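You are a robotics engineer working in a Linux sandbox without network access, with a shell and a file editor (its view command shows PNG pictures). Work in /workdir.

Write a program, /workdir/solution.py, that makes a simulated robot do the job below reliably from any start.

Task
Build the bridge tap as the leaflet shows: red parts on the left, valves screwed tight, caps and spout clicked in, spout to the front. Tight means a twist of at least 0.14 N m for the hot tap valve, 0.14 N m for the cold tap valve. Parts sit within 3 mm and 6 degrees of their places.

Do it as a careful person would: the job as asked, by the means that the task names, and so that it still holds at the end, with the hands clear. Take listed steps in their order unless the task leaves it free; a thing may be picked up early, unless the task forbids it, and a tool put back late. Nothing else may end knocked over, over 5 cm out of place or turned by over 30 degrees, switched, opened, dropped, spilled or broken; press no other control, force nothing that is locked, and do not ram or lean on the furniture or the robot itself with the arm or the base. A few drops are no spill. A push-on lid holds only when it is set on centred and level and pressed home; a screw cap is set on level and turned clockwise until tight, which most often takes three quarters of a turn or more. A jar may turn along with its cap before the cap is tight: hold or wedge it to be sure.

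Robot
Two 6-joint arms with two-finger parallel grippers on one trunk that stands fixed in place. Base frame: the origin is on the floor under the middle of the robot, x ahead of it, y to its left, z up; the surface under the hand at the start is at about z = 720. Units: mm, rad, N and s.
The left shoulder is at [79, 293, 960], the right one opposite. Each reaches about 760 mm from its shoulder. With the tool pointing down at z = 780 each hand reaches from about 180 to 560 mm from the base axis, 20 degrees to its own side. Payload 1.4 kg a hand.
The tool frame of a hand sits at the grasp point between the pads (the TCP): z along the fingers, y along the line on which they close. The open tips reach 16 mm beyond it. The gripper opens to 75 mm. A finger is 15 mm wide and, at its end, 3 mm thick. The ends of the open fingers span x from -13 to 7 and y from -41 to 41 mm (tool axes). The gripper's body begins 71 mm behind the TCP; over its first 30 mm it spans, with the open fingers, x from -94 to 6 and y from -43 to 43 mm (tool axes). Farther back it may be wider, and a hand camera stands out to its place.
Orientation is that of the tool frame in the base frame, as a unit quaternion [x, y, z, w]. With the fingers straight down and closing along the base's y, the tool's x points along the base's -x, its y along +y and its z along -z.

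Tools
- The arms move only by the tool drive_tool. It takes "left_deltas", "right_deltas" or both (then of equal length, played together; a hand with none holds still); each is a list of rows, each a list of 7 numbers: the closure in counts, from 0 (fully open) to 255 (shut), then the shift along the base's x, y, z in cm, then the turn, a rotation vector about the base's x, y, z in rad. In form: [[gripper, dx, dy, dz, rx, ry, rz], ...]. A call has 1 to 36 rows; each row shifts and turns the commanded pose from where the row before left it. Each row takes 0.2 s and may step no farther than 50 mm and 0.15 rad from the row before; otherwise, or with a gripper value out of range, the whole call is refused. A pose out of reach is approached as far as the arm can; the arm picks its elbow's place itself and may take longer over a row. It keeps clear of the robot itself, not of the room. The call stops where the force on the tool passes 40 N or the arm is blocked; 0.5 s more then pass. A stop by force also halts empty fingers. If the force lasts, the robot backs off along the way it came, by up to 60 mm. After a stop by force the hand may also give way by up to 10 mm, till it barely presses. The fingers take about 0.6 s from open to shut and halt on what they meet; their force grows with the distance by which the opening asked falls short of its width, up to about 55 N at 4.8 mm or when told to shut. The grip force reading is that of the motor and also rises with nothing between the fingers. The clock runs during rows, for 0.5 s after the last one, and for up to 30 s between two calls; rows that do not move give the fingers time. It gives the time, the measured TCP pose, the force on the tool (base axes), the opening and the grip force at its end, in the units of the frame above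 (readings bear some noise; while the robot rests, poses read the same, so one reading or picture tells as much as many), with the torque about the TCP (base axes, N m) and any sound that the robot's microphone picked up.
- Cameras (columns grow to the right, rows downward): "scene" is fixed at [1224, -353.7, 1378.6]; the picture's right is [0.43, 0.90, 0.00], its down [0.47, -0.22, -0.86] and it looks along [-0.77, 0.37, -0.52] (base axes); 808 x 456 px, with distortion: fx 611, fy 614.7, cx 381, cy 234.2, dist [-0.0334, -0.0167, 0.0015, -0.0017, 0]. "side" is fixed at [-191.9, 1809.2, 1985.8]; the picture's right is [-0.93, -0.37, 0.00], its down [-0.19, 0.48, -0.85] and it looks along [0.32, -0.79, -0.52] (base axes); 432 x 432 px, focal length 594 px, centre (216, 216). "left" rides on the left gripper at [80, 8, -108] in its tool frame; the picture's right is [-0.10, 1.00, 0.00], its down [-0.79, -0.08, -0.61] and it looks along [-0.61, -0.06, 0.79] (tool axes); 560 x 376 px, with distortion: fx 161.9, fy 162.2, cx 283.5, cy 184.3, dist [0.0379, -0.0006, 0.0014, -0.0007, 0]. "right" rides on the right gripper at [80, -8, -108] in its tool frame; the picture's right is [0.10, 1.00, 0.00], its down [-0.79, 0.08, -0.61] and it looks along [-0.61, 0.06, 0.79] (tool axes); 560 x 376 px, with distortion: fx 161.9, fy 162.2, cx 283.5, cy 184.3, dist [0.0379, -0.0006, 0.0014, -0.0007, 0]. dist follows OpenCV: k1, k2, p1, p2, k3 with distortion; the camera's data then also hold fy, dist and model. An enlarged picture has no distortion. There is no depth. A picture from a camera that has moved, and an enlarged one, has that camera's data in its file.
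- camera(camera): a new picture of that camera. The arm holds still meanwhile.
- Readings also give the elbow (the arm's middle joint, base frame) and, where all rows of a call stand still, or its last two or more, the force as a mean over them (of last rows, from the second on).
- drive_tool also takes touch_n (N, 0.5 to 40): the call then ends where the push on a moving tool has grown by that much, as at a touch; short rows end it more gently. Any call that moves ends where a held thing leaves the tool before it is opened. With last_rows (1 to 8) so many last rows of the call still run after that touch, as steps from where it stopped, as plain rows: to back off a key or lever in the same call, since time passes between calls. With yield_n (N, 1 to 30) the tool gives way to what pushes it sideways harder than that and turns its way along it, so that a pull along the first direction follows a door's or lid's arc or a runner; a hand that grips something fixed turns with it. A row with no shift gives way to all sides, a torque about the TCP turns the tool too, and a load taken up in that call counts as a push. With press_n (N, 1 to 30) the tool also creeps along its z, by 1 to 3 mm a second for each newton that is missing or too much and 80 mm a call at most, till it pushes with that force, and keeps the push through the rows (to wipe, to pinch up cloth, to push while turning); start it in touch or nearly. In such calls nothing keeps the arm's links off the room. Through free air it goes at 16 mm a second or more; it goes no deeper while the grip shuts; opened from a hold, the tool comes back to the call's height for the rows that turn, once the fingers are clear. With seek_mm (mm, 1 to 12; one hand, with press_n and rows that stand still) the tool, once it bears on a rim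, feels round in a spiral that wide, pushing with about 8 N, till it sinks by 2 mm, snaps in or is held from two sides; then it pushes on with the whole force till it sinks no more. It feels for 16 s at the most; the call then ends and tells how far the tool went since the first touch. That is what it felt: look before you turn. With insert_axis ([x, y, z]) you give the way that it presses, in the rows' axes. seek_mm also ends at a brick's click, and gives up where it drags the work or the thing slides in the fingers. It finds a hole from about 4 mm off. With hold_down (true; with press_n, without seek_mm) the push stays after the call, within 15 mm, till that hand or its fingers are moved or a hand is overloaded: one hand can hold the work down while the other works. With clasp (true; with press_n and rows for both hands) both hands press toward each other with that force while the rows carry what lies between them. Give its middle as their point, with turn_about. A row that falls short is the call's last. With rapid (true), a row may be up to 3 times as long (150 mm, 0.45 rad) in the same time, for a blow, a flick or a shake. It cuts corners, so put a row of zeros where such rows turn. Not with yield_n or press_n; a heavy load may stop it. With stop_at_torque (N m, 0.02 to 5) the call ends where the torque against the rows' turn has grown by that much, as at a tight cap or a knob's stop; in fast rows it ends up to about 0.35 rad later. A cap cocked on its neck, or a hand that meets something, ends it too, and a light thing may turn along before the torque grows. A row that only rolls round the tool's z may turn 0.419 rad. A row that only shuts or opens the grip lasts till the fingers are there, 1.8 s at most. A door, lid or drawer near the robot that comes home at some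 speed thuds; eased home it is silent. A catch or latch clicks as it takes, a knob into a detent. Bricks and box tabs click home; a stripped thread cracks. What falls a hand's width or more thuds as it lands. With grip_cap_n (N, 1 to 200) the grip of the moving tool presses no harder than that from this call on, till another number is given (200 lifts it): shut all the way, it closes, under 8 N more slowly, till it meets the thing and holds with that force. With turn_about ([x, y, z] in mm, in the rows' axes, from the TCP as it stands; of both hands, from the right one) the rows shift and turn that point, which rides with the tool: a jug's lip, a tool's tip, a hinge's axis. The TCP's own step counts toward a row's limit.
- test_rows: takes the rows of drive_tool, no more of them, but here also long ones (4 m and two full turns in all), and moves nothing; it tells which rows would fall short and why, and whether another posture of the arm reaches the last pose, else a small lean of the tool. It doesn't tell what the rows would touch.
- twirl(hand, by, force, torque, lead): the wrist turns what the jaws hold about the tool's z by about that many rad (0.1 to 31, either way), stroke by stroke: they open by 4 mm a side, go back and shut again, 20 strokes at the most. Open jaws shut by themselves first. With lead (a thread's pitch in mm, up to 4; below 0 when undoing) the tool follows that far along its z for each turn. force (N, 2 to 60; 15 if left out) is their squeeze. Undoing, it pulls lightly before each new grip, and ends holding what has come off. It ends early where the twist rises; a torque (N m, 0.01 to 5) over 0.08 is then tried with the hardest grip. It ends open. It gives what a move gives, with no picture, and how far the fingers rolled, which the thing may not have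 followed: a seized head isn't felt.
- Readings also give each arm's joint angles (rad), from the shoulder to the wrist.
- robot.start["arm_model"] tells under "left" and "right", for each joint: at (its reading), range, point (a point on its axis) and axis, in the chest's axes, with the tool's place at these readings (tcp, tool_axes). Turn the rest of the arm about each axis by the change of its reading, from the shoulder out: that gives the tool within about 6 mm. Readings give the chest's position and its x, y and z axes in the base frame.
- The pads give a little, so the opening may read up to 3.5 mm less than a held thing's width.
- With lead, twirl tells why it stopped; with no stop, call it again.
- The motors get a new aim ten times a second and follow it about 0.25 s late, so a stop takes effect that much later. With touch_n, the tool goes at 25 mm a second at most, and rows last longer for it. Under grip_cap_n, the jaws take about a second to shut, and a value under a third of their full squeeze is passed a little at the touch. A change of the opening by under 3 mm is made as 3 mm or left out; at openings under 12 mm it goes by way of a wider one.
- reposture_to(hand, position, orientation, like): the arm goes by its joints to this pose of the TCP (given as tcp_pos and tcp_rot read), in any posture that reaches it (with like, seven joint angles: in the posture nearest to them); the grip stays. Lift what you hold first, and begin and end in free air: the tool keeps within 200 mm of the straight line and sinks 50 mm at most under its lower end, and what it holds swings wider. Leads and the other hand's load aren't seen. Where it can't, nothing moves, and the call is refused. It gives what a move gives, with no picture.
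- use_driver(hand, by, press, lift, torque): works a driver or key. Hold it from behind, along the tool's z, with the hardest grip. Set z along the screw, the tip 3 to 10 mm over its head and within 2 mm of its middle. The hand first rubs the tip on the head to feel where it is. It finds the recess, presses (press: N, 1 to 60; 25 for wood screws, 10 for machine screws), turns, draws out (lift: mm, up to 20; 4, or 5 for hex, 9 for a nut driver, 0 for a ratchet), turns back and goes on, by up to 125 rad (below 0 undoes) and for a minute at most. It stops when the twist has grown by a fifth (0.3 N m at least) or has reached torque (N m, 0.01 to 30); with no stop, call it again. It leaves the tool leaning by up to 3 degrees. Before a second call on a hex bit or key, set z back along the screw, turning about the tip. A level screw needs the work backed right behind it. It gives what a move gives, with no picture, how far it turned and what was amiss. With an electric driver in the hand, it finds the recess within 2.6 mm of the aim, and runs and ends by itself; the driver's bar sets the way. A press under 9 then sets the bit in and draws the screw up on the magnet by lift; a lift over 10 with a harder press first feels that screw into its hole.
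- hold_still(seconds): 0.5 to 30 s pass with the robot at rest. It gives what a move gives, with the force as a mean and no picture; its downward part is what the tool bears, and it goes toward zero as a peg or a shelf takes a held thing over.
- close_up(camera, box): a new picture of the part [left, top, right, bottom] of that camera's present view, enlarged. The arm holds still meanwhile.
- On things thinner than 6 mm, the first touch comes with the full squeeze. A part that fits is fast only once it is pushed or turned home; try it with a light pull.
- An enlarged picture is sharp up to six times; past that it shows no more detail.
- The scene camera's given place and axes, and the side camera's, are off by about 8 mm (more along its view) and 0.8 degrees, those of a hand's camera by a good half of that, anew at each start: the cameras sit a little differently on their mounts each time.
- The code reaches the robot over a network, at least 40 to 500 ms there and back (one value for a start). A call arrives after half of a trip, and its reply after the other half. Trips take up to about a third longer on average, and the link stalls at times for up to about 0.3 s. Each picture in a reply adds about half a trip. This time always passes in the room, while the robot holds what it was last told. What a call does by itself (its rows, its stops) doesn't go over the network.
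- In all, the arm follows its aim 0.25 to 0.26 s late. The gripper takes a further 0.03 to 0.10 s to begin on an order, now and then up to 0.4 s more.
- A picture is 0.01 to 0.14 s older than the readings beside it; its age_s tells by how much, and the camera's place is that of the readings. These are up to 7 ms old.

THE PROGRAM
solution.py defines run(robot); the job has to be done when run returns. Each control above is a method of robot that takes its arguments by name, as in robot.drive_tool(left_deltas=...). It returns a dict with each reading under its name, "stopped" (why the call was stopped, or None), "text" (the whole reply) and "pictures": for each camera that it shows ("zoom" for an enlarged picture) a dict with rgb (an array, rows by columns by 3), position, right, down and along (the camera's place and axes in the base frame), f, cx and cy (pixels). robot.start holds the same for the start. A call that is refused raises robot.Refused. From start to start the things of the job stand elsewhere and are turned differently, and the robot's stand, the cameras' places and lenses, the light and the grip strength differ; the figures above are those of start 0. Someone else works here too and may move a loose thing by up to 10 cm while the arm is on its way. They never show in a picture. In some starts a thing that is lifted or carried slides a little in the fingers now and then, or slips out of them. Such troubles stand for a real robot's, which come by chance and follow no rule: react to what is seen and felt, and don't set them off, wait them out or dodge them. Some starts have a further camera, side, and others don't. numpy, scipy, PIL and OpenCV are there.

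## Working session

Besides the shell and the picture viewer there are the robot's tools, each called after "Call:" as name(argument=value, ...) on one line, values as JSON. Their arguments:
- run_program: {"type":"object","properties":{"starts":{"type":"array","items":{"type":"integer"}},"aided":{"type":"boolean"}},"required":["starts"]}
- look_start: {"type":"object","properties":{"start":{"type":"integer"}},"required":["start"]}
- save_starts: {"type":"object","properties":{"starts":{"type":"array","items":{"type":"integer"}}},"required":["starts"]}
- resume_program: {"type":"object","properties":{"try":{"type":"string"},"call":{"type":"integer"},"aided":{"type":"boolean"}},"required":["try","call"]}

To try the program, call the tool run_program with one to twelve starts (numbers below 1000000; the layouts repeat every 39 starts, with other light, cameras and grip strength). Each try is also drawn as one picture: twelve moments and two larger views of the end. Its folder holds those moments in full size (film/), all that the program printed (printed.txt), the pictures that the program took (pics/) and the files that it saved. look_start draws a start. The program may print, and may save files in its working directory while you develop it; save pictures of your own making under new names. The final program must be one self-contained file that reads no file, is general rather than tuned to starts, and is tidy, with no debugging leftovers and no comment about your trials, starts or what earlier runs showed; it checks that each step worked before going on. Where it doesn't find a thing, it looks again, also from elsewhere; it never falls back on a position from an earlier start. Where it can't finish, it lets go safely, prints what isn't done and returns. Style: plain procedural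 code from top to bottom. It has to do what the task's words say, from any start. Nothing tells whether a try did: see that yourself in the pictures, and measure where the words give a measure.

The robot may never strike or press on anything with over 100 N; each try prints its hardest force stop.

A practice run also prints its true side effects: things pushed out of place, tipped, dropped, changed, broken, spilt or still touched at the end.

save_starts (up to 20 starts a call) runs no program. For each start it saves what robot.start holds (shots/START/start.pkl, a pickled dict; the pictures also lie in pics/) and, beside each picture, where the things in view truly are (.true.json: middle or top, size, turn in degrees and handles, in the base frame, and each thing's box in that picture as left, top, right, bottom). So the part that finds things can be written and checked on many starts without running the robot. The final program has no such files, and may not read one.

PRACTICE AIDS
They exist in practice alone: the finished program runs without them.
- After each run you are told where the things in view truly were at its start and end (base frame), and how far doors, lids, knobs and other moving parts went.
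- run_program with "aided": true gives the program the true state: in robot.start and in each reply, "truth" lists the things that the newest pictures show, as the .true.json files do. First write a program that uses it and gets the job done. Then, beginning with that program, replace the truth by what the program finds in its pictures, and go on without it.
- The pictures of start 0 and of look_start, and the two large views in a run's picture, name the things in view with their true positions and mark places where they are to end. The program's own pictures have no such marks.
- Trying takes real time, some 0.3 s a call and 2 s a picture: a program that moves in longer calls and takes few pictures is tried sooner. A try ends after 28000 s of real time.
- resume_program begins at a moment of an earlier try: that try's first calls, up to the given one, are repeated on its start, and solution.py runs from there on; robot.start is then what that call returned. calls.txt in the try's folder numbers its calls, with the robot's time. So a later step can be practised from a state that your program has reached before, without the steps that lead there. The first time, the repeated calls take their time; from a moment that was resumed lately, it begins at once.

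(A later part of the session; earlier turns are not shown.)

```bash
cd /workdir/dev; cat p_main.py; cat p_stage.py
```

```text
from p_start import *

# ---------------------------------------------------------------- the job

def way_out(part, T):
    """The way in which a hand at pose T leaves a seated part."""
    return unit(.3 * Z - T[:3, 2]) if part['sort'] == 'spout' else Z


def leave_seated(arm, part, height):
    """Lets go of a part that is in its seat at about this height, and looks whether it is home."""
    rest = THREAD * (part['sort'] == 'valve')
    let_go(arm, way_out(part, tool(arm)))
    part['T'] = nearest_like(part['kind'], seat_of(part), part['T']) @ pose(height * Z)
    height, seat, share = sight_seated(arm, part)
    for force in (24, 30, 36, 42, 48, 48) if part['sort'] == 'bush' else ():
        if height > (1.2 if force < 40 else 2):
            tamp(arm, part, seat, force)
            height, seat, share = sight_seated(arm, part, drops=np.arange(0, height + 2, 2.5))
    part['seated'] = snapped(part) or share > .25 and abs(height - rest) < 2.6
    if part['seated'] and not rest:
        part['T'] = nearest_like(part['kind'], seat_of(part), part['T'])
    if part['seated'] and part['sort'] == 'body' and red_ends(arm, seat)[0] < -4:
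        part.update(T=seat_of(part) @ spin(np.pi), seated=False)


def install(part):
    """Brings a part to its seat, by as many stages and tries as it takes. Tells whether it is there."""
    last = WORLD['deck'][1, 3]
    for attempt in range(12):
        mark(part['name'])  # dev
        if not is_sure(part) and not survey([part], last) and not survey([part], last, True) and part['T'] is None:
            break
        plan, last = plan_move(part), middle_of(part)[1]
        if plan is None:
            part['failures'] = []
            for other in loose_parts():
                other['T'] = None
            survey(loose_parts(), last)
            continue
        arm = take_turn(plan['arm']['hand'])
        hold = inv(part['T']) @ plan['grip']
        if pick(arm, part, plan['grip'], plan['width']) and (not plan['meeting'] or hand_over(arm, hold, *plan['meeting'])):
            arm, last = partner(arm) if plan['meeting'] else arm, plan['goal'][1, 3]
            if plan['stand']:
                part['moves'] += 1
                put_down(arm, part, plan['stand']['T'], plan['goal'])
            else:
                height = insert(arm, part, plan['goal'])
                if height is not None:
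                    leave_seated(arm, part, height)
        set_aside(arm)
        if part['seated']:
            break
    return part['seated']


def twist_of(part):
    return wrap(heading((inv(seat_of(part)) @ part['T'])[:3, 0]), 2 * np.pi / part['kind']['order'])


def lean_tap(body, tilt):
    """Notes that the body, with all that it bears, leans back by this angle on the rims of its feet."""
    seat = seat_of(body)
    change = turned(seat, tilt * seat[:3, 1], apply(seat, 16 * np.sign(tilt) * X)) @ inv(body['T'])
    for part in WORLD['parts']:
        if part is body or part['base']:
            part['T'] = change @ part['T']


def sight_lean(arm, body):
    """Looks whether the tap stands upright: the spout's weight can keep it leaning on its studs."""
    lean_tap(body, 0)
    borne = [part for part in WORLD['parts'] if part is body or part['base']]
    solids = moved([s for part in borne for s in placed(part)], inv(body['T']))
    view = look(arm, np.concatenate([apply(part['T'], part['kind']['skin'][::9]) for part in borne]))
    T, share = max((seek(solids, body['T'] @ pose(R=rot(Y * tilt)), [view], [3, 3, 3, .004, .03, .004], np.zeros(3), view['hand'])
                    for tilt in (0, -.045, -.09, .07)), key=lambda f: f[1])
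    tilt = rotvec((inv(body['T']) @ T)[:3, :3])[1]
    show(view, [(solids, T)], 'lean %.2f %.1f %s' % (share, np.degrees(tilt), (T - body['T'])[:3, 3].round(1)))  # dev
    lean_tap(body, tilt * (abs(tilt) > .04))
    return abs(tilt) <= .04


def set_square(part):
    """Takes hold of a seated part and stands the tap upright by it. A handle it also turns back square to the deck."""
    T, twist, body = part['T'], twist_of(part) * (part['sort'] == 'handle'), part['base']
    scores, poses = rate_seat(part, surroundings(part))
    h, k = np.unravel_index(scores.argmax(), scores.shape)
    if np.isfinite(scores[h, k]):
        arm, goal = take_turn(list(ARMS)[h]), turned(poses[h, k], T[:3, 2] * twist, T[:3, 3])
        if grasp(arm, part, goal, part['kind']['widths'][k], way_out(part, goal)):
            arm['load'] = None
            glide(arm, seat_of(body) @ inv(body['T']) @ tool(arm), 2, learn=False)
            swing_round(arm, apply(carried(arm), np.zeros(3)), -twist, .02, stop_at_torque=.3)
            let_go(arm, way_out(part, tool(arm)))
            part['T'] = T @ spin(-twist)
            lean_tap(body, 0)
            return
    part['T'] = T


def square_up(parts):
    """Looks at the finished tap from a distance, and sets right what is not square to the deck."""
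    spout = parts[-1]
    for attempt in range(6):
        for part in [part for part in parts[::-1] if not part['square']]:
            side = part['side'] or (-1) ** attempt
            hand, seat = 'left' if side > 0 else 'right', seat_of(part)
            goal = overlook(ARMS[hand], apply(seat, part['kind']['skin'][::5]), seat[:3, 3] + [0, 80 * side, 130])
            if goal is None:
                continue
            arm = take_turn(hand)
            arm['grip'] = 0
            if not travel(arm, goal):
                continue
            if not sight_lean(arm, part['base']):
                spout['square'] = False
                set_square(spout)
            elif sight_seated(arm, part, 300)[2] > .25:
                part['square'] = abs(twist_of(part)) < (.1 if part is spout else .055 + .008 * attempt)
                if not part['square'] and part is not spout and attempt < 5:
                    set_square(part)


def assemble():
    """Fits the parts in the leaflet's order, as far as it gets."""
    for part in WORLD['parts']:
        for attempt in range(4):
            if not part['seated'] and not install(part):
                return
            part['tight'] = part['tight'] or screw(part)
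        if not part['tight']:
            return
    mark('end')  # dev
    square_up(WORLD['parts'])


def build():
    for arm in ARMS.values():
        park(arm)
        sight_fingers(arm)
    if find_deck() and all(learn_arm(take_turn(hand)) for hand in ARMS):
        mark('calibrated')  # dev
        survey(WORLD['parts'], WORLD['deck'][1, 3] - 1)
        assemble()
    else:
        print('The deck was not found.')


def run(robot):
    set_up_arms(robot)
    set_up_cameras(robot)
    WORLD.update(deck=pose([600, 0, 720 - TABLE]), parts=list_parts(), blocked=[])
    try:
        build()
    except robot.Refused as refusal:
        print('The robot refused a call:', refusal)
        for arm in ARMS.values():
            regain(arm)
    for arm in ARMS.values():
        set_aside(arm)
        park(arm)
    faults = ['the %s is not %s' % (part['name'], state) for part in WORLD['parts']
              for state in [state for state in ('seated', 'tight', 'square') if not part[state]][:1]]
    print('Not done: ' + ', '.join(faults) + '.' if faults else 'The tap is built.')
from p_find import *

# ---------------------------------------------------------------- planning a part's way to its seat

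STANDS = dict(body=[0 * Y, np.pi / 2 * Y, -np.pi / 2 * Y], spout=[np.pi / 2 * X, -np.pi / 2 * X])


def rate_seat(part, solids):
    """Rates the holds for putting a part in. The hand must be over its axis, and the camera must see its lower end
    and the seat's mouth."""
    kind = part['kind']
    ends = np.array([apply(inv(hold), kind['tip'] - 16 * Z) for hold in kind['holds']])
    sees = [pixels(arm, arm['lens'], ends)[:, 1] > 4 for arm in ARMS.values()]
    centred = np.linalg.norm(apply(kind['holds'], PAD)[:, :2], axis=1) < 1
    scores, poses = rate_holds(part, seat_of(part), kind['clear'] + 18, solids, np.array(sees) & centred)
    mouth = apply(seat_of(part), kind['tip'] + kind['entry'] * Z)
    for arm, score, T in zip(ARMS.values(), scores, poses):
        score -= blindness(arm, shifted(T, (kind['entry'] + 6) * Z), mouth, solids)
    return 1.5 * scores, poses


def find_stands(part):
    """Free places where a part could be set down, in each of its turns, with the holds rated by reach alone."""
    kind, D = part['kind'], WORLD['deck']
    plan = plan_grid([400, D[1, 3]], [300, 520], 5)
    others = FRAME + deck_block() + things(part) + WORLD['blocked']
    free = np.min([distance(others, plan + h * Z, 70) for h in (-8, 6, 25, 90)], axis=0)
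    maps = np.dstack([free, over_board(plan).min(-1)]).astype(np.float32)
    spots = np.array([(x, y) for y in np.arange(-330, 331, 20) + D[1, 3] for x in np.arange(265, D[0, 3] - 60, 15)])
    stands = []
    for lie in STANDS.get(part['sort'], [0 * Z]):
        clear = None
        for yaw in np.arange({1: 24, 4: 6}.get(kind['order'], 1)) * np.pi / 12:
            R = rot(Z * yaw) @ rot(lie)
            points = (kind['skin'][::1 + len(kind['skin']) // 150] - kind['middle']) @ R.T
            low = ((kind['skin'] - kind['middle']) @ R[2]).min()
            room_left, inside = cv2.split(sample(maps, ((spots[:, None] + points[:, :2] - plan[0, 0, :2]) / 5)[..., ::-1]))
            feet = inside[:, points[:, 2] < low + 6]
            floor = np.where(feet.min(1) > 6, BOARD, np.where(inside.max(1) < -12, TABLE, np.nan))
            worth = np.where(np.isfinite(floor), room_left.min(1) - np.abs(spots[:, 0] - 400) / 12, -99)
            for band in np.array_split(np.arange(len(spots)), 7 if kind['order'] == 1 else 14):
                k = band[worth[band].argmax()]
                if np.isfinite(floor[k]) and room_left[k].min() > 16:
                    T = pose(np.r_[spots[k], D[2, 3] + floor[k] - low] - R @ kind['middle'], R)
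                    if clear is None:
                        ground = [box(-900, 900, -900, 900, 0, D[2, 3] + floor[k])] + moved(kind['solids'], T)
                        clear = np.minimum(*room(T @ kind['holds'], opening(kind['widths']) + 3, ground)) > 0
                    scores = rate_holds(part, T, RISE, [], clear)[0] - max(0, 40 - room_left[k].min()) / 10
                    stands.append(dict(T=T, scores=scores, poses=None))
    return stands


def plan_ahead(part, start, home, stands, solids, direct=True):
    """The best hand and hold to go on with, given the scores of coming by each. Gives its score, the hand's and the
    hold's number, and the stand on which to set the part down next (None: straight to the seat)."""
    toll = 6 + 3 * part['moves'] + 20 * (part['sort'] == 'valve')
    while stands:
        scores, value = np.array([stand['scores'] for stand in stands]), home
        for _ in range(3):
            staged = scores + (scores + value).max((1, 2))[:, None, None] - toll
            value = np.maximum(home, staged.max(0))
        total = start + (value if direct else staged.max(0))
        h, k = np.unravel_index(total.argmax(), total.shape)
        if direct and home[h, k] >= value[h, k] or not np.isfinite(total[h, k]):
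            return total[h, k], h, k, None
        stand = stands[staged[:, h, k].argmax()]
        if stand['poses'] is not None:
            return total[h, k], h, k, stand
        exact, stand['poses'] = rate_holds(part, stand['T'], RISE, solids, np.isfinite(stand['scores']))
        stand['scores'] = np.minimum(exact, stand['scores'])
    h, k = np.unravel_index((start + home).argmax(), home.shape)
    return (start + home)[h, k], h, k, None


def rate_meeting(part, giver, hold, width):
    """For a part that one hand holds so, rates each hold by which the other could take it over in the air.
    Gives the scores, and the poses of both tools."""
    kind, taker, side = part['kind'], partner(giver), np.sign(giver['hub'][1])
    holds = (kind['turns'][None] @ kind['holds'][:, None]).reshape(-1, 4, 4)
    gaps = np.repeat(opening(kind['widths']) + 3, len(kind['turns']))
    hand = moved(make_gripper(width) + make_gripper(opening(width)), hold)
    spare = np.min([np.minimum(*room(holds @ pose(-back * Z), gaps, hand)) for back in (0, 15, RISE)], axis=0)
    usable = np.flatnonzero((spare > 3) & (np.minimum(*room(holds, gaps, kind['solids'])) > 0))
    meetings = np.array([tool_pose([x, side * y, WORLD['deck'][2, 3] + z], -side * azimuth, pitch) @ spin(roll)
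                         for x, y, z, azimuth, pitch, roll in itertools.product(
                             (380, 450), (-50, 50), (210, 280), (.3, .7, 1.1, 1.5), (.5, .9, 1.3, 1.7), np.arange(-2, 3) * .75)])
    ease = np.minimum(*(comfort(joints(giver, meetings @ pose(-back * Z))) for back in (0, RISE)))
    meetings, ease = meetings[ease > -8], ease[ease > -8]
    scores = np.full((len(holds), len(meetings)), -np.inf)
    takes = (meetings @ inv(hold))[None] @ holds[usable, None]
    scores[usable] = np.minimum(*(comfort(joints(taker, takes @ pose(-back * Z))) for back in (0, RISE))) + ease
    scores[usable] += np.minimum(spare[usable, None], 10) / 2 - 5 - 3 * (holds[usable, None, :3, 2] @ hold[:3, 2] + 1)
    scores = scores.reshape(len(kind['holds']), -1)
    turn, meeting = np.unravel_index(scores.argmax(1), (len(kind['turns']), len(meetings)))
    return scores.max(1), meetings[meeting], meetings[meeting] @ inv(hold) @ kind['turns'][turn] @ kind['holds']


def choose_twin(part, home):
    """Where two loose parts are alike, takes the one that is easier to bring to this part's seat."""
    twins = [p for p in loose_parts() if p['sort'] == part['sort'] and p['T'] is not None]
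    if part['sort'] in ('flange', 'shroud', 'handle') and len(twins) == 2:
        best = max(twins, key=lambda p: max((rate_holds(p, p['T'], RISE, surroundings(p))[0] + home).max(), -50)
                   + part['side'] * p['T'][1, 3] / 150)
        for key in ('T', 'evidence'):
            best[key], part[key] = part[key], best[key]


def plan_stage(part, now, grips, home, stands, solids):
    """The best next stage, given the scores and poses of the grips on the part where it is."""
    kind, arms = part['kind'], list(ARMS.values())
    score, h, k, stand = plan_ahead(part, now, home, stands, solids)
    plan = dict(score=score, arm=arms[h], grip=grips[h, k], width=kind['widths'][k], meeting=None, last=(h, k), stand=stand)
    if score < -25 and kind['order'] != 1:
        for h, k in zip(*np.unravel_index(np.argsort(-now, axis=None)[:8], now.shape)):
            if np.isfinite(now[h, k]):
                start = np.full(now.shape, -np.inf)
                start[1 - h], gives, takes = rate_meeting(part, arms[h], inv(part['T']) @ grips[h, k], kind['widths'][k])
                score, _, then, stand = plan_ahead(part, start + now[h, k] - 6, home, stands, solids)
                if score > plan['score']:
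                    plan = dict(score=score, arm=arms[h], grip=grips[h, k], width=kind['widths'][k], last=(1 - h, then),
                                meeting=(gives[then], takes[then], kind['widths'][then]), stand=stand)
    return plan


def plan_move(part):
    """How to take a part one stage on, if it can be: the hand that picks it and how, a meeting of the hands if the
    other is to take it over, and the stand on which to set it down if it cannot go straight to its seat. Where there
    is too little room round the part, it asks for less and less."""
    choose_twin(part, rate_seat(part, surroundings(part))[0])
    solids, fixed = surroundings(part), surroundings(*[p for p in loose_parts() if p['sort'] in LIES], part)
    home, goals = rate_seat(part, solids)
    stands = []
    for others, give in ((solids, 0), (solids, 2), (solids[1:], 2), (solids[1:], 4), (fixed[1:], 0)):
        now, grips = rate_holds(part, part['T'], RISE, others, give=give)
        if np.isfinite(now).any():
            if not stands and (now + home).max() < -8 - 3 * part['moves']:
                stands = find_stands(part)
            plan = plan_stage(part, now, grips, home, stands, solids)
            log('PLAN', part['name'], plan['score'], plan['arm']['hand'], 'meeting' * bool(plan['meeting']), plan['stand'] and plan['stand']['T'][:3, 3], len(stands), [int(k) for k in plan['last']], now[plan['last']], home[plan['last']], len(solids) - len(others), give)  # dev
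            if np.isfinite(plan['score']):
                return dict(plan, goal=(plan['stand']['poses'] if plan['stand'] else goals)[plan['last']])


def hand_over(giver, hold, give, take, width):
    """Passes the held part to the other hand in the air. Tells whether that one has it. hold, give, take: the
    giver's planned pose on the part, and the planned poses of both tools."""
    taker, part = partner(giver), giver['part']
    for attempt in range(3 * travel(giver, give)):
        if check_hold(giver):
            part['T'] = carried(giver)
            goal = part['T'] @ hold @ inv(give) @ take
            if grasp(taker, part, goal, width, -goal[:3, 2]):
                let_go(giver, -tool(giver)[:3, 2])
                park(giver)
                return check_hold(taker)
    park(taker)
    return False


def set_aside(arm):
    """Sets what the hand holds down on the best free place that it reaches, or back as it lay."""
    while holding(arm):
        part = arm['part']
        stands, turns = [stand['T'] for stand in find_stands(part)] + part['lay'] or [part['T']], part['kind']['turns']
        part['lay'] = []
        goals = np.array([T @ turn @ inv(arm['held']) for T in stands for turn in turns])
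        scores = np.minimum(*(comfort(joints(arm, shifted(goals, h * Z))) for h in (0, RISE)))
        tips, rest = room(goals, np.full(len(goals), opening(arm['width'])), surroundings(part))
        rest = np.minimum(rest, wrist_room(arm, goals, surroundings(part)))
        k = (np.maximum(scores, -99) + 3 * np.minimum(np.minimum(tips + 4, rest), 5)).argmax()
        put_down(arm, part, stands[k // len(turns)], goals[k])
```

```bash
cd /workdir/dev; cat p_hold.py
```

```text
from p_plan import *

# ---------------------------------------------------------------- picking up and letting go

def is_level(T):
    return abs(T[2, 2]) > .9988


def levelled(T, middle):
    return turned(T, swing(T[:3, 2], Z * T[2, 2]), apply(T, middle))


def tints(view):
    """Maps of how yellow, red, blue and green a picture is."""
    if 'tints' not in view:
        r, g, b = cv2.split(np.log(cv2.GaussianBlur(view['rgb'], (0, 0), 1) + 12))
        view['tints'] = cv2.merge([(g - b) - .6 * (r - g), (r - g) - .6 * (g - b), b - r, g - r])
    return view['tints']


def colours(view, kind, T, screens):
    """For each point of a part that shows: how yellow it is, and whether it is red (1) or blue (-1)."""
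    world, eye = apply(T, kind['paint']), view['T'][:3, 3]
    nearer = world + (eye - world) / np.linalg.norm(eye - world, axis=1)[:, None] * 1.5
    shown = in_view(view, world, 2) & ~hidden(moved(kind['solids'], T) + screens, nearer, eye)
    tint = sample(tints(view), project(view, world[None])[0])[0, shown]
    return tint[:, 0], 1. * (tint[:, 1] > .55) - (tint[:, 2] > .4)


def wrong_colour(view, part, T, screens):
    """Whether what is taken for a valve or a cap has the colour of the other one."""
    paint = colours(view, part['kind'], T, screens)[1]
    log('paint', part['name'], paint.sum(), len(paint))  # dev
    return part['sort'] in ('valve', 'cap') and -part['side'] * paint.sum() > .04 * len(paint) + 2


def sight_part(arm, part, radius):
    """Looks at a loose part from where the hand is, and corrects its pose. Tells whether it is there."""
    kind, T = part['kind'], part['T']
    view = look(arm, apply(T, kind['skin']), radius + 2)
    tilt = .008 if is_level(T) and kind['order'] != 1 else .08
    twists = [T[:3, 2] * a * (3 if kind['order'] == 6 else 1) for a in (-.12, .12)] if kind['order'] > 1 else []
    screens = view['hand'] + hand_solids(partner(arm)) + things(part)
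    T, share = seek(kind['solids'], T, [view], [5, 5, 4, tilt, tilt, .1], kind['middle'], screens, radius, twists)
    show(view, [(kind['solids'], T)], '%s %.2f %s' % (part['name'], share, apply(T, kind['middle']) - apply(part['T'], kind['middle'])))  # dev
    moved_by = np.linalg.norm(apply(T, kind['middle']) - apply(part['T'], kind['middle']))
    found = share > (.27 if moved_by < 7 else .36) and not wrong_colour(view, part, T, screens)
    if found:
        part['T'] = T
    return found


def holding(arm):
    """Tells whether the part is still between the fingers. If not, its place is no longer known."""
    if arm['part'] and abs(arm['gap'] - arm['width'] + 1) > 5:
        log('LOST', arm['part']['name'], arm['gap'])  # dev
        arm['part']['T'] = arm['part'] = arm['load'] = None
    return arm['part'] is not None


def grasp(arm, part, goal, width, way):
    """Comes to a part from the side of way, with the tool at about this pose, and grips it. Tells whether it has it."""
    hold = inv(part['T']) @ goal
    leeway = WIDE if min(room(goal[None], opening(np.array([width + 2])), surroundings(part))) > 0 else NARROW
    arm['grip'], arm['width'] = counts(opening(width, leeway)), width
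    if not travel(arm, shifted(goal, RISE * way)):
        part['failures'].append(goal)
        part['evidence'] = 0
        return False
    for radius in (28, 8):
        before = part['T']
        if not sight_part(arm, part, radius):
            part['T'] = None
            return False
        if not part['kind']['order'] in (1, 4):
            part['T'] = nearest_like(part['kind'], part['T'], before)
        goal = part['T'] @ hold
        if radius > 8:
            glide(arm, shifted(goal, 24 * way))
            steer(arm, shifted(goal, 24 * way), (leeway / 7, 4, .03, .045), tries=4)
    glide(arm, shifted(goal, way), 6, learn=False)
    steer(arm, goal, (1.4, 1.4, .03, .045), tries=5)
    held = inv(tool(arm)) @ part['T']
    if np.linalg.norm(apply(tool(arm), PAD) - apply(goal, PAD)) < 5:
        set_gap(arm, 0)
    log('gripped', part['name'], arm['gap'], width)  # dev
    if abs(arm['gap'] - width + 1) > 4:
        part['failures'].append(goal)
        set_gap(arm, opening(width, leeway))
        glide(arm, shifted(tool(arm), RISE * way), 8, learn=False)
        return False
    arm['part'], arm['held'] = part, shifted(held, -Y * apply(held, apply(hold, PAD))[1])
    arm['load'] = part['kind']['weight'], apply(held, part['kind']['centre'])
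    return True


def pick(arm, part, goal, width):
    if grasp(arm, part, goal, width, way_off(goal)):
        part['lay'] = [] if part['T'][2, 2] > .9 else [part['T']]
        glide(arm, shifted(tool(arm), RISE * Z), 8, learn=False)
    return holding(arm)


def carried(arm):
    return tool(arm) @ arm['held']


def sight_held(arm, view, screens, free=True):
    """Corrects the pose of the part in the hand; if it hangs free, it may have slid far."""
    kind, held = arm['part']['kind'], arm['held']
    back = inv(view['tool'])
    own, screens = dict(view, T=back @ view['T']), moved(view['hand'] + screens, back)
    pivot = apply(inv(held), PAD)
    starts = [turned(held, Y * a, PAD) for a in ((0, -.06, .06) if free and kind['order'] == 1 else (0,))]
    held, share, _ = max((fit(kind['solids'], T, [own], [1.5, .5, 1.5, .015, .03, .015], pivot, screens, 12, held)
                          for T in starts), key=lambda f: f[1])
    if free and share < .5:
        other, better = seek(kind['solids'], held, [own], [3, 1, 3, .03, .15, .03], pivot, screens, 12,
                             [Y * a for a in (-.45, -.3, -.15, .15, .3, .45)])
        if better > share + .06 + np.linalg.norm((other - held)[:3, 3]) / 500:
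            held, share = other, better
    arm['held'] = held
    arm['share'] = share  # dev


def sight_roll(arm):
    """Corrects how far the held spout, which hangs upright, has rolled round its tube."""
    kind, T = arm['part']['kind'], carried(arm)
    view = look(arm, apply(T, kind['skin']))
    pivot, screens = apply(inv(arm['held']), PAD), view['hand'] + things()
    fits = [fit(kind['solids'], T @ spin(a), [view], [1, 1, 1.5, .01, .01, .2], pivot, screens, 12)
            for a in np.radians([0, -6, 6, -12, 12, -18, 18, -25, 25])]
    rolls = np.array([heading((inv(T) @ f[0])[:3, 0]) for f in fits])
    best = np.argmax([f[1] for f in fits] - .2 * np.abs(rolls))
    show(view, [(kind['solids'], fits[best][0])], 'roll %.2f by %.1f yaw %.1f next %.2f' % (fits[best][1], np.degrees(rolls[best]), np.degrees(heading((inv(WORLD['deck']) @ fits[best][0])[:3, 0])), max([0] + [f[1] for f, r in zip(fits, rolls) if abs(r - rolls[best]) > .04])))  # dev
    arm['held'] = arm['held'] @ spin(rolls[best])


def check_hold(arm):
    """Looks at how the part sits in the fingers. Tells whether the hand still has it."""
    if holding(arm):
        view = look(arm, apply(carried(arm), arm['part']['kind']['skin']))
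        sight_held(arm, view, things())
        show(view, [(arm['part']['kind']['solids'], carried(arm))], 'hold %.2f %s' % (arm['share'], arm['held'][:3, 3].round(1)))  # dev
    return holding(arm)


def let_go(arm, way):
    """Opens the fingers and draws the hand back."""
    leeway = WIDE if min(room(tool(arm)[None], opening(np.array([arm['width']])), things())) > 0 else NARROW
    arm['part']['T'] = carried(arm)
    arm['part'] = arm['load'] = None
    send(arm, [at_rest(arm, arm['q'])])
    set_gap(arm, opening(arm['width'], leeway))
    glide(arm, shifted(tool(arm), RISE * way), 8, learn=False)


def foot(arm):
    """The point, in the tool's frame, that bears on the work: the held part's lower end, or else the finger tips'."""
    if arm['part']:
        return apply(arm['held'], arm['part']['kind']['tip'])
    return np.array([-6 * np.sign(tool(arm)[2, 0]), 0, 16])


def sink(arm, depth):
    """Lets the shoulder alone take the hand down, so that friction keeps the other joints where they are."""
    shoulder = np.eye(6)[1] * depth / -rates(arm, foot(arm))[2, 1]
    shares = np.r_[np.linspace(0, 1, max(4, int(depth / 2.5)))[1:], 1]
    send(arm, [command(arm, arm['q'] + shoulder * t, np.array([0, 1, 0, .3, 0, 0])) for t in shares])


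def put_down(arm, part, stand, goal):
    """Sets the held part down at the pose stand, unless something is in the way there. goal is about where the tool
    ends."""
    if travel(arm, shifted(goal, RISE * Z)) and check_hold(arm):
        goal = nearest_like(part['kind'], stand, carried(arm)) @ inv(arm['held'])
        glide(arm, shifted(goal, 10 * Z), 8)
        steer(arm, shifted(goal, 8 * Z), (5, 4, .03, .08), tries=3)
        sink(arm, min((tool(arm) - goal)[2, 3], 14) + 6)
        log('put down, over by', (tool(arm) - goal)[2, 3])  # dev
    if holding(arm) and (tool(arm) - goal)[2, 3] > 9 and len(WORLD['blocked']) < 6:
        WORLD['blocked'] += moved([lathe([(0, -20, 0), (35, -20, 0), (35, 10, 0), (0, 10, 0)], seen=False)],
                                  pose(apply(stand, part['kind']['middle'])))
        glide(arm, shifted(tool(arm), RISE * Z), 8, learn=False)
    elif holding(arm):
        let_go(arm, way_off(tool(arm)))
        if not sight_part(arm, part, 20):
            part['T'] = None


# ---------------------------------------------------------------- putting in place

SQUARE = ('handle', 'spout')  # the parts that go on at any angle, but must stand square
CLICKING = ('cap', 'spout')
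THREAD = 5.5  # how high over its seat a valve rests on its thread


def seat_of(part):
    return (part['base']['T'] if part['base'] else WORLD['deck']) @ part['seat']


def nearest_like(kind, seat, T):
    """Of the poses that come to the same as the seat, the one nearest to T."""
    own = inv(seat) @ T
    angle = heading((rot(swing(own[:3, 2], Z)) @ own[:3, :3])[:, 0])
    return seat @ spin(angle - wrap(angle, 2 * np.pi / kind['order']) if kind['order'] in (1, 4) else angle)


def work_under(part):
    """The seated parts that show where a part's seat is, and their solids in the seat's frame."""
    under = [p for p in WORLD['parts'] if p['seated'] and p is not part and (p is part['base'] or p['base'] is part['base'])]
    solids = [s for p in under for s in placed(p)] + ([] if part['base'] else moved(DECK, WORLD['deck']))
    return under, moved(solids, inv(seat_of(part)))


def find_work(view, part, seat, screens, doubt):
    """The pose of a part's seat in a picture, sought near the given one and, failing that, farther off."""
    under, work = work_under(part)
    screens = screens + things(part, *under)[len(DECK) - 1:]
    T, share = seek(work, seat, [view], [doubt] * 3 + [.004] * 3, np.zeros(3), screens, 2 * doubt)
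    if share < .42:
        other, better = seek(work, seat, [view], [5, 5, 5, .004, .004, .02], np.zeros(3), screens, 30)
        if better > share + .08:
            T, share = other, better
    view['share'] = share  # dev
    return T


def height_seen(arm, seat, T, play):
    """How high a part at pose T stands over its seat. A picture tells distance badly, so the part is moved along the
    line of sight toward the seat's axis: the more, the less play (mm) it has round that axis."""
    off, sight = (T - seat)[:3, 3], unit(T[:3, 3] - apply(tool(arm), arm['lens'][:3, 3]))
    return off[2] - sight[2] * (off[:2] @ sight[:2]) / (sight[:2] @ sight[:2] + (play / 2.5) ** 2)


def sight_seat(arm, part, seat, doubt, free=True):
    """Looks at the held part and the work under it. Corrects the part's pose in the hand (of the entered spout only
    the roll, as its lower end no longer shows); gives the seat's."""
    kind = part['kind']
    near = kind['skin'][kind['skin'][:, 2] < 72]
    view = look(arm, np.r_[apply(carried(arm), near), apply(shifted(seat, -12 * Z), near)], 6)
    if free or part['sort'] != 'spout':
        sight_held(arm, view, moved(work_under(part)[1], seat), free)
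    T = find_work(view, part, seat, view['hand'] + moved(kind['solids'], carried(arm)), doubt)
    show(view, [(work_under(part)[1], T), (kind['solids'], carried(arm))], 'seat %.2f %s held %.2f %s at %s' % (view['share'], (T - seat)[:3, 3].round(1), arm['share'], arm['held'][:3, 3].round(1), (inv(T) @ carried(arm))[:3, 3].round(1)))  # dev
    if part['sort'] == 'spout' and not snapped(part):
        sight_roll(arm)
    return T


def sight_seated(arm, part, up_to=72, drops=(0,)):
    """Looks at a part that was left on its seat, up to a height on it; it may have sunk by any of the drops. Gives its
    height over the seat, the seat's pose and the share of its outline found."""
    kind, seat = part['kind'], seat_of(part)
    near = kind['skin'][kind['skin'][:, 2] < up_to]
    view = look(arm, np.r_[apply(part['T'], near), apply(shifted(seat, -20 * Z), near)], 8)
    S = find_work(view, part, seat, view['hand'] + placed(part), 3)
    prior = shifted(part['T'], (S - seat)[:3, 3])
    screens = view['hand'] + moved(work_under(part)[1], S)
    play, turns = (.15, [0, -20, 20]) if kind['order'] == 6 else (.6, [0, -8, 8, -16, 16] if part['sort'] in SQUARE else [0])
    starts = [prior @ pose(-drop * Z) @ spin(a) for a in np.radians(turns) for drop in drops]
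    tilt = .05 if part['sort'] == 'bush' else .004
    T, share, _ = max((fit(kind['solids'], T, [view], [play, play, 2, tilt, tilt, .2], None, screens, 10) for T in starts),
                      key=lambda f: f[1])
    show(view, [(work_under(part)[1], S), (kind['solids'], T)], 'seated %.2f %.2f off %s h %.1f yaw %.1f' % (view['share'], share, (S - seat)[:3, 3].round(1), height_seen(arm, S, T, .5), np.degrees(heading((inv(S) @ T)[:3, 0]))))  # dev
    height = height_seen(arm, S, T, .5)
    part['T'] = seat_of(part) @ pose(max(height, 0) * Z) @ spin(heading((inv(S) @ T)[:3, 0]))
    return height, S, share


def height_over(arm, seat):
    return (inv(seat) @ carried(arm))[2, 3]


def line_up(arm, part, seat, beyond):
    """Brings the held part just over where it enters, or by beyond (mm) farther from the camera, guided by pictures.
    Gives the seat as last seen, or None."""
    kind = part['kind']
    turn = .006 if part['name'] == 'body' else .03 if kind['order'] in (1, 4) else .2
    hover = 6 + .6 * kind['weight']
    for attempt in range(18):
        if not holding(arm):
            break
        seat = sight_seat(arm, part, seat, 1.5 if attempt else 4)
        now = carried(arm)
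        sight = unit((seat[:3, 3] - apply(tool(arm), arm['lens'][:3, 3])) * [1, 1, 0])
        entry = shifted(nearest_like(kind, seat, now), kind['entry'] * seat[:3, 2] + beyond * sight)
        tip = foot(arm)
        way = rates(arm, tip)[:3, 1]
        way = way / -way[2]
        off = apply(now, kind['tip']) - apply(entry, kind['tip'])
        aside, askew = np.linalg.norm(off + way * off[2]), np.abs(rotvec(entry[:3, :3] @ now[:3, :3].T))
        log('line up', attempt, 'off', (off + way * off[2])[:2], off[2], 'tilt', rotvec(entry[:3, :3] @ now[:3, :3].T) * 57.3)  # dev
        slack = 1 + .07 * attempt
        if aside < .4 * kind['catch'] * slack and off[2] < hover + 5 and (askew < slack * np.array([.03, .03, 1.5 * turn])).all():
            return seat
        goal = shifted(entry, -hover * way) @ inv(arm['held'])
        home = shifted(entry, -kind['entry'] * Z) @ inv(arm['held'])
        if not np.isfinite(joints(arm, goal)).all() or room(home[None], np.array([arm['gap']]), things())[1] < -5:
            break
        if off[2] < 0 and aside > kind['catch']:
            glide(arm, shifted(tool(arm), (10 - off[2]) * Z), 6, learn=False)
        elif off[2] > hover + 7:
            steer(arm, shifted(goal, (off[2] - hover) * Z), (2, 5, .03, 2 * turn), tip, tries=2)
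            glide(arm, goal, 6)
        steer(arm, goal, (kind['catch'] * .35, 3.5, .024, turn), tip, way, 3)


def press(arm, depth, force, circle=0):
    """Pushes straight down by up to depth (mm) with about this force (N), and eases off. With circle (mm) the wrist
    meanwhile goes round in a widening spiral."""
    tip = foot(arm)
    J = rates(arm, tip)
    down = np.linalg.solve(J, np.r_[-depth * Z, 0, 0, 0])
    push, side = -force * np.r_[Z, np.cross(tool(arm)[:3, :3] @ tip, Z)], np.array([0, 1, 1, 1, 0, 0.])
    ramp = np.linspace(0, 1, 3 + int(force / 8))[1:]
    aims = [command(arm, arm['q'] + down * share, side, share * push) for share in np.r_[ramp, 1, 1]]
    for t in np.linspace(0, 1, 16) if circle else ():
        way = np.array([np.cos(4 * np.pi * t), np.sin(4 * np.pi * t)])
        wrist, shake = np.zeros(6), side.copy()
        wrist[3:5] = np.linalg.solve(J[:2, 3:5], way)
        shake[3:5] = np.clip(2 * wrist[3:5] * np.linalg.norm(J[:2, 3:5], axis=0), -1, 1)
        aims.append(command(arm, arm['q'] + down + wrist * circle * (.4 + .6 * t), shake, push))
    aims += [command(arm, arm['q'] + down, 0, share * push) for share in np.r_[ramp[-2::-1], 0, 0]]
    log('press', depth, force, circle)  # dev
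    send(arm, aims)


def off_axis(arm, seat):
    return np.linalg.norm((inv(seat) @ carried(arm))[:2, 3])


def snapped(part):
    return part['sort'] in CLICKING and WORLD['clicked']


def enter(arm, part, seat):
    """Lowers the lined-up part into its seat's mouth. Gives the seat as last seen, or None if it did not go in."""
    inside = part['kind']['entry'] - 3.3
    sink(arm, height_over(arm, seat) - inside + 3.7)
    for force, circle in ((3, 1), (5, 2), (0, 0)):
        if not holding(arm):
            break
        seat = sight_seat(arm, part, seat, 2.5, False)
        if off_axis(arm, seat) > 9 and not snapped(part):
            break
        if height_seen(arm, seat, carried(arm), 1.5) < inside or snapped(part):
            return seat
        if force:
            press(arm, 3, force, circle)


def push_home(arm, part, seat):
    """Takes the entered part down its seat, with no more force than it needs. Gives the height at which it can be let
    go, or None."""
    sort = part['sort']
    rest = THREAD if sort == 'valve' else 0
    if height_over(arm, seat) > rest + 7 and sort != 'bush' and not snapped(part):
        glide(arm, shifted(nearest_like(part['kind'], seat, carried(arm)), (rest + 2) * Z) @ inv(arm['held']), 3.5, False)
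    if not snapped(part):
        sink(arm, min(height_over(arm, seat) - rest, 6) + 4)
    forces = (10, 16, 22) if sort == 'bush' else (10, 16, 22, 28, 34, 40, 46, 46) if sort in CLICKING else (3, 5, 8, 12, 18)
    for attempt, force in enumerate(forces + (0,)):
        if not holding(arm):
            break
        seat = sight_seat(arm, part, seat, 3, False)
        height = height_seen(arm, seat, carried(arm), .6) - rest
        if snapped(part) or sort not in CLICKING and -6 < height < (2 if sort == 'valve' or attempt > 2 else 1):
            return rest
        if height < -6:
            break
        if not force and height < (1.5 if sort in CLICKING else 22 if sort == 'bush' else 5):
            return rest + max(height, 0)
        if force:
            press(arm, np.clip(height, 0, 8) + 1, force, 1.2 * (height > 3.5 and force < 20))


def insert(arm, part, goal):
    """Carries the held part over its seat and puts it in. goal is about where the tool ends. Gives the height at which
    it can be let go, or None if it is not in."""
    kind = part['kind']
    if not travel(arm, shifted(goal, (kind['clear'] + 18) * Z)):
        part['failures'].append(goal)
        return None
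    WORLD['clicked'] = False
    for beyond in np.array([0, 0, 1, -1, 2, -2]) * min(kind['catch'], 2):
        seat = line_up(arm, part, seat_of(part), beyond)
        mark('lined ' + part['name'])  # dev
        if seat is None:
            break
        seat = enter(arm, part, seat)
        height = None if seat is None else push_home(arm, part, seat)
        if height is not None:
            return height
        if holding(arm):
            glide(arm, shifted(tool(arm), (kind['entry'] + 10 - height_over(arm, seat_of(part))) * Z), 5, learn=False)
    if holding(arm):
        glide(arm, shifted(tool(arm), (kind['clear'] + 18 - height_over(arm, seat_of(part))) * Z), 6, learn=False)
        part['failures'].append(goal)


def tamp(arm, part, seat, force):
    """Presses the bush, which stands in its seat, farther in with the finger tips on its rim."""
    T, tip, height = tool(arm), foot(arm), (part['T'] - seat_of(part))[2, 3]
    goal = shifted(T, seat[:3, 3] + (height + part['kind']['skin'][:, 2].max() + 6) * Z - apply(T, tip))
    arm['grip'] = counts(21)
    glide(arm, shifted(goal, 3 * Z), 6)
    steer(arm, goal, (1.3, 2, .04, .2), tip, tries=5)
    sink(arm, 9)
    press(arm, min(height, 12) + 1, force)
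    glide(arm, shifted(tool(arm), 25 * Z), 6, learn=False)
```

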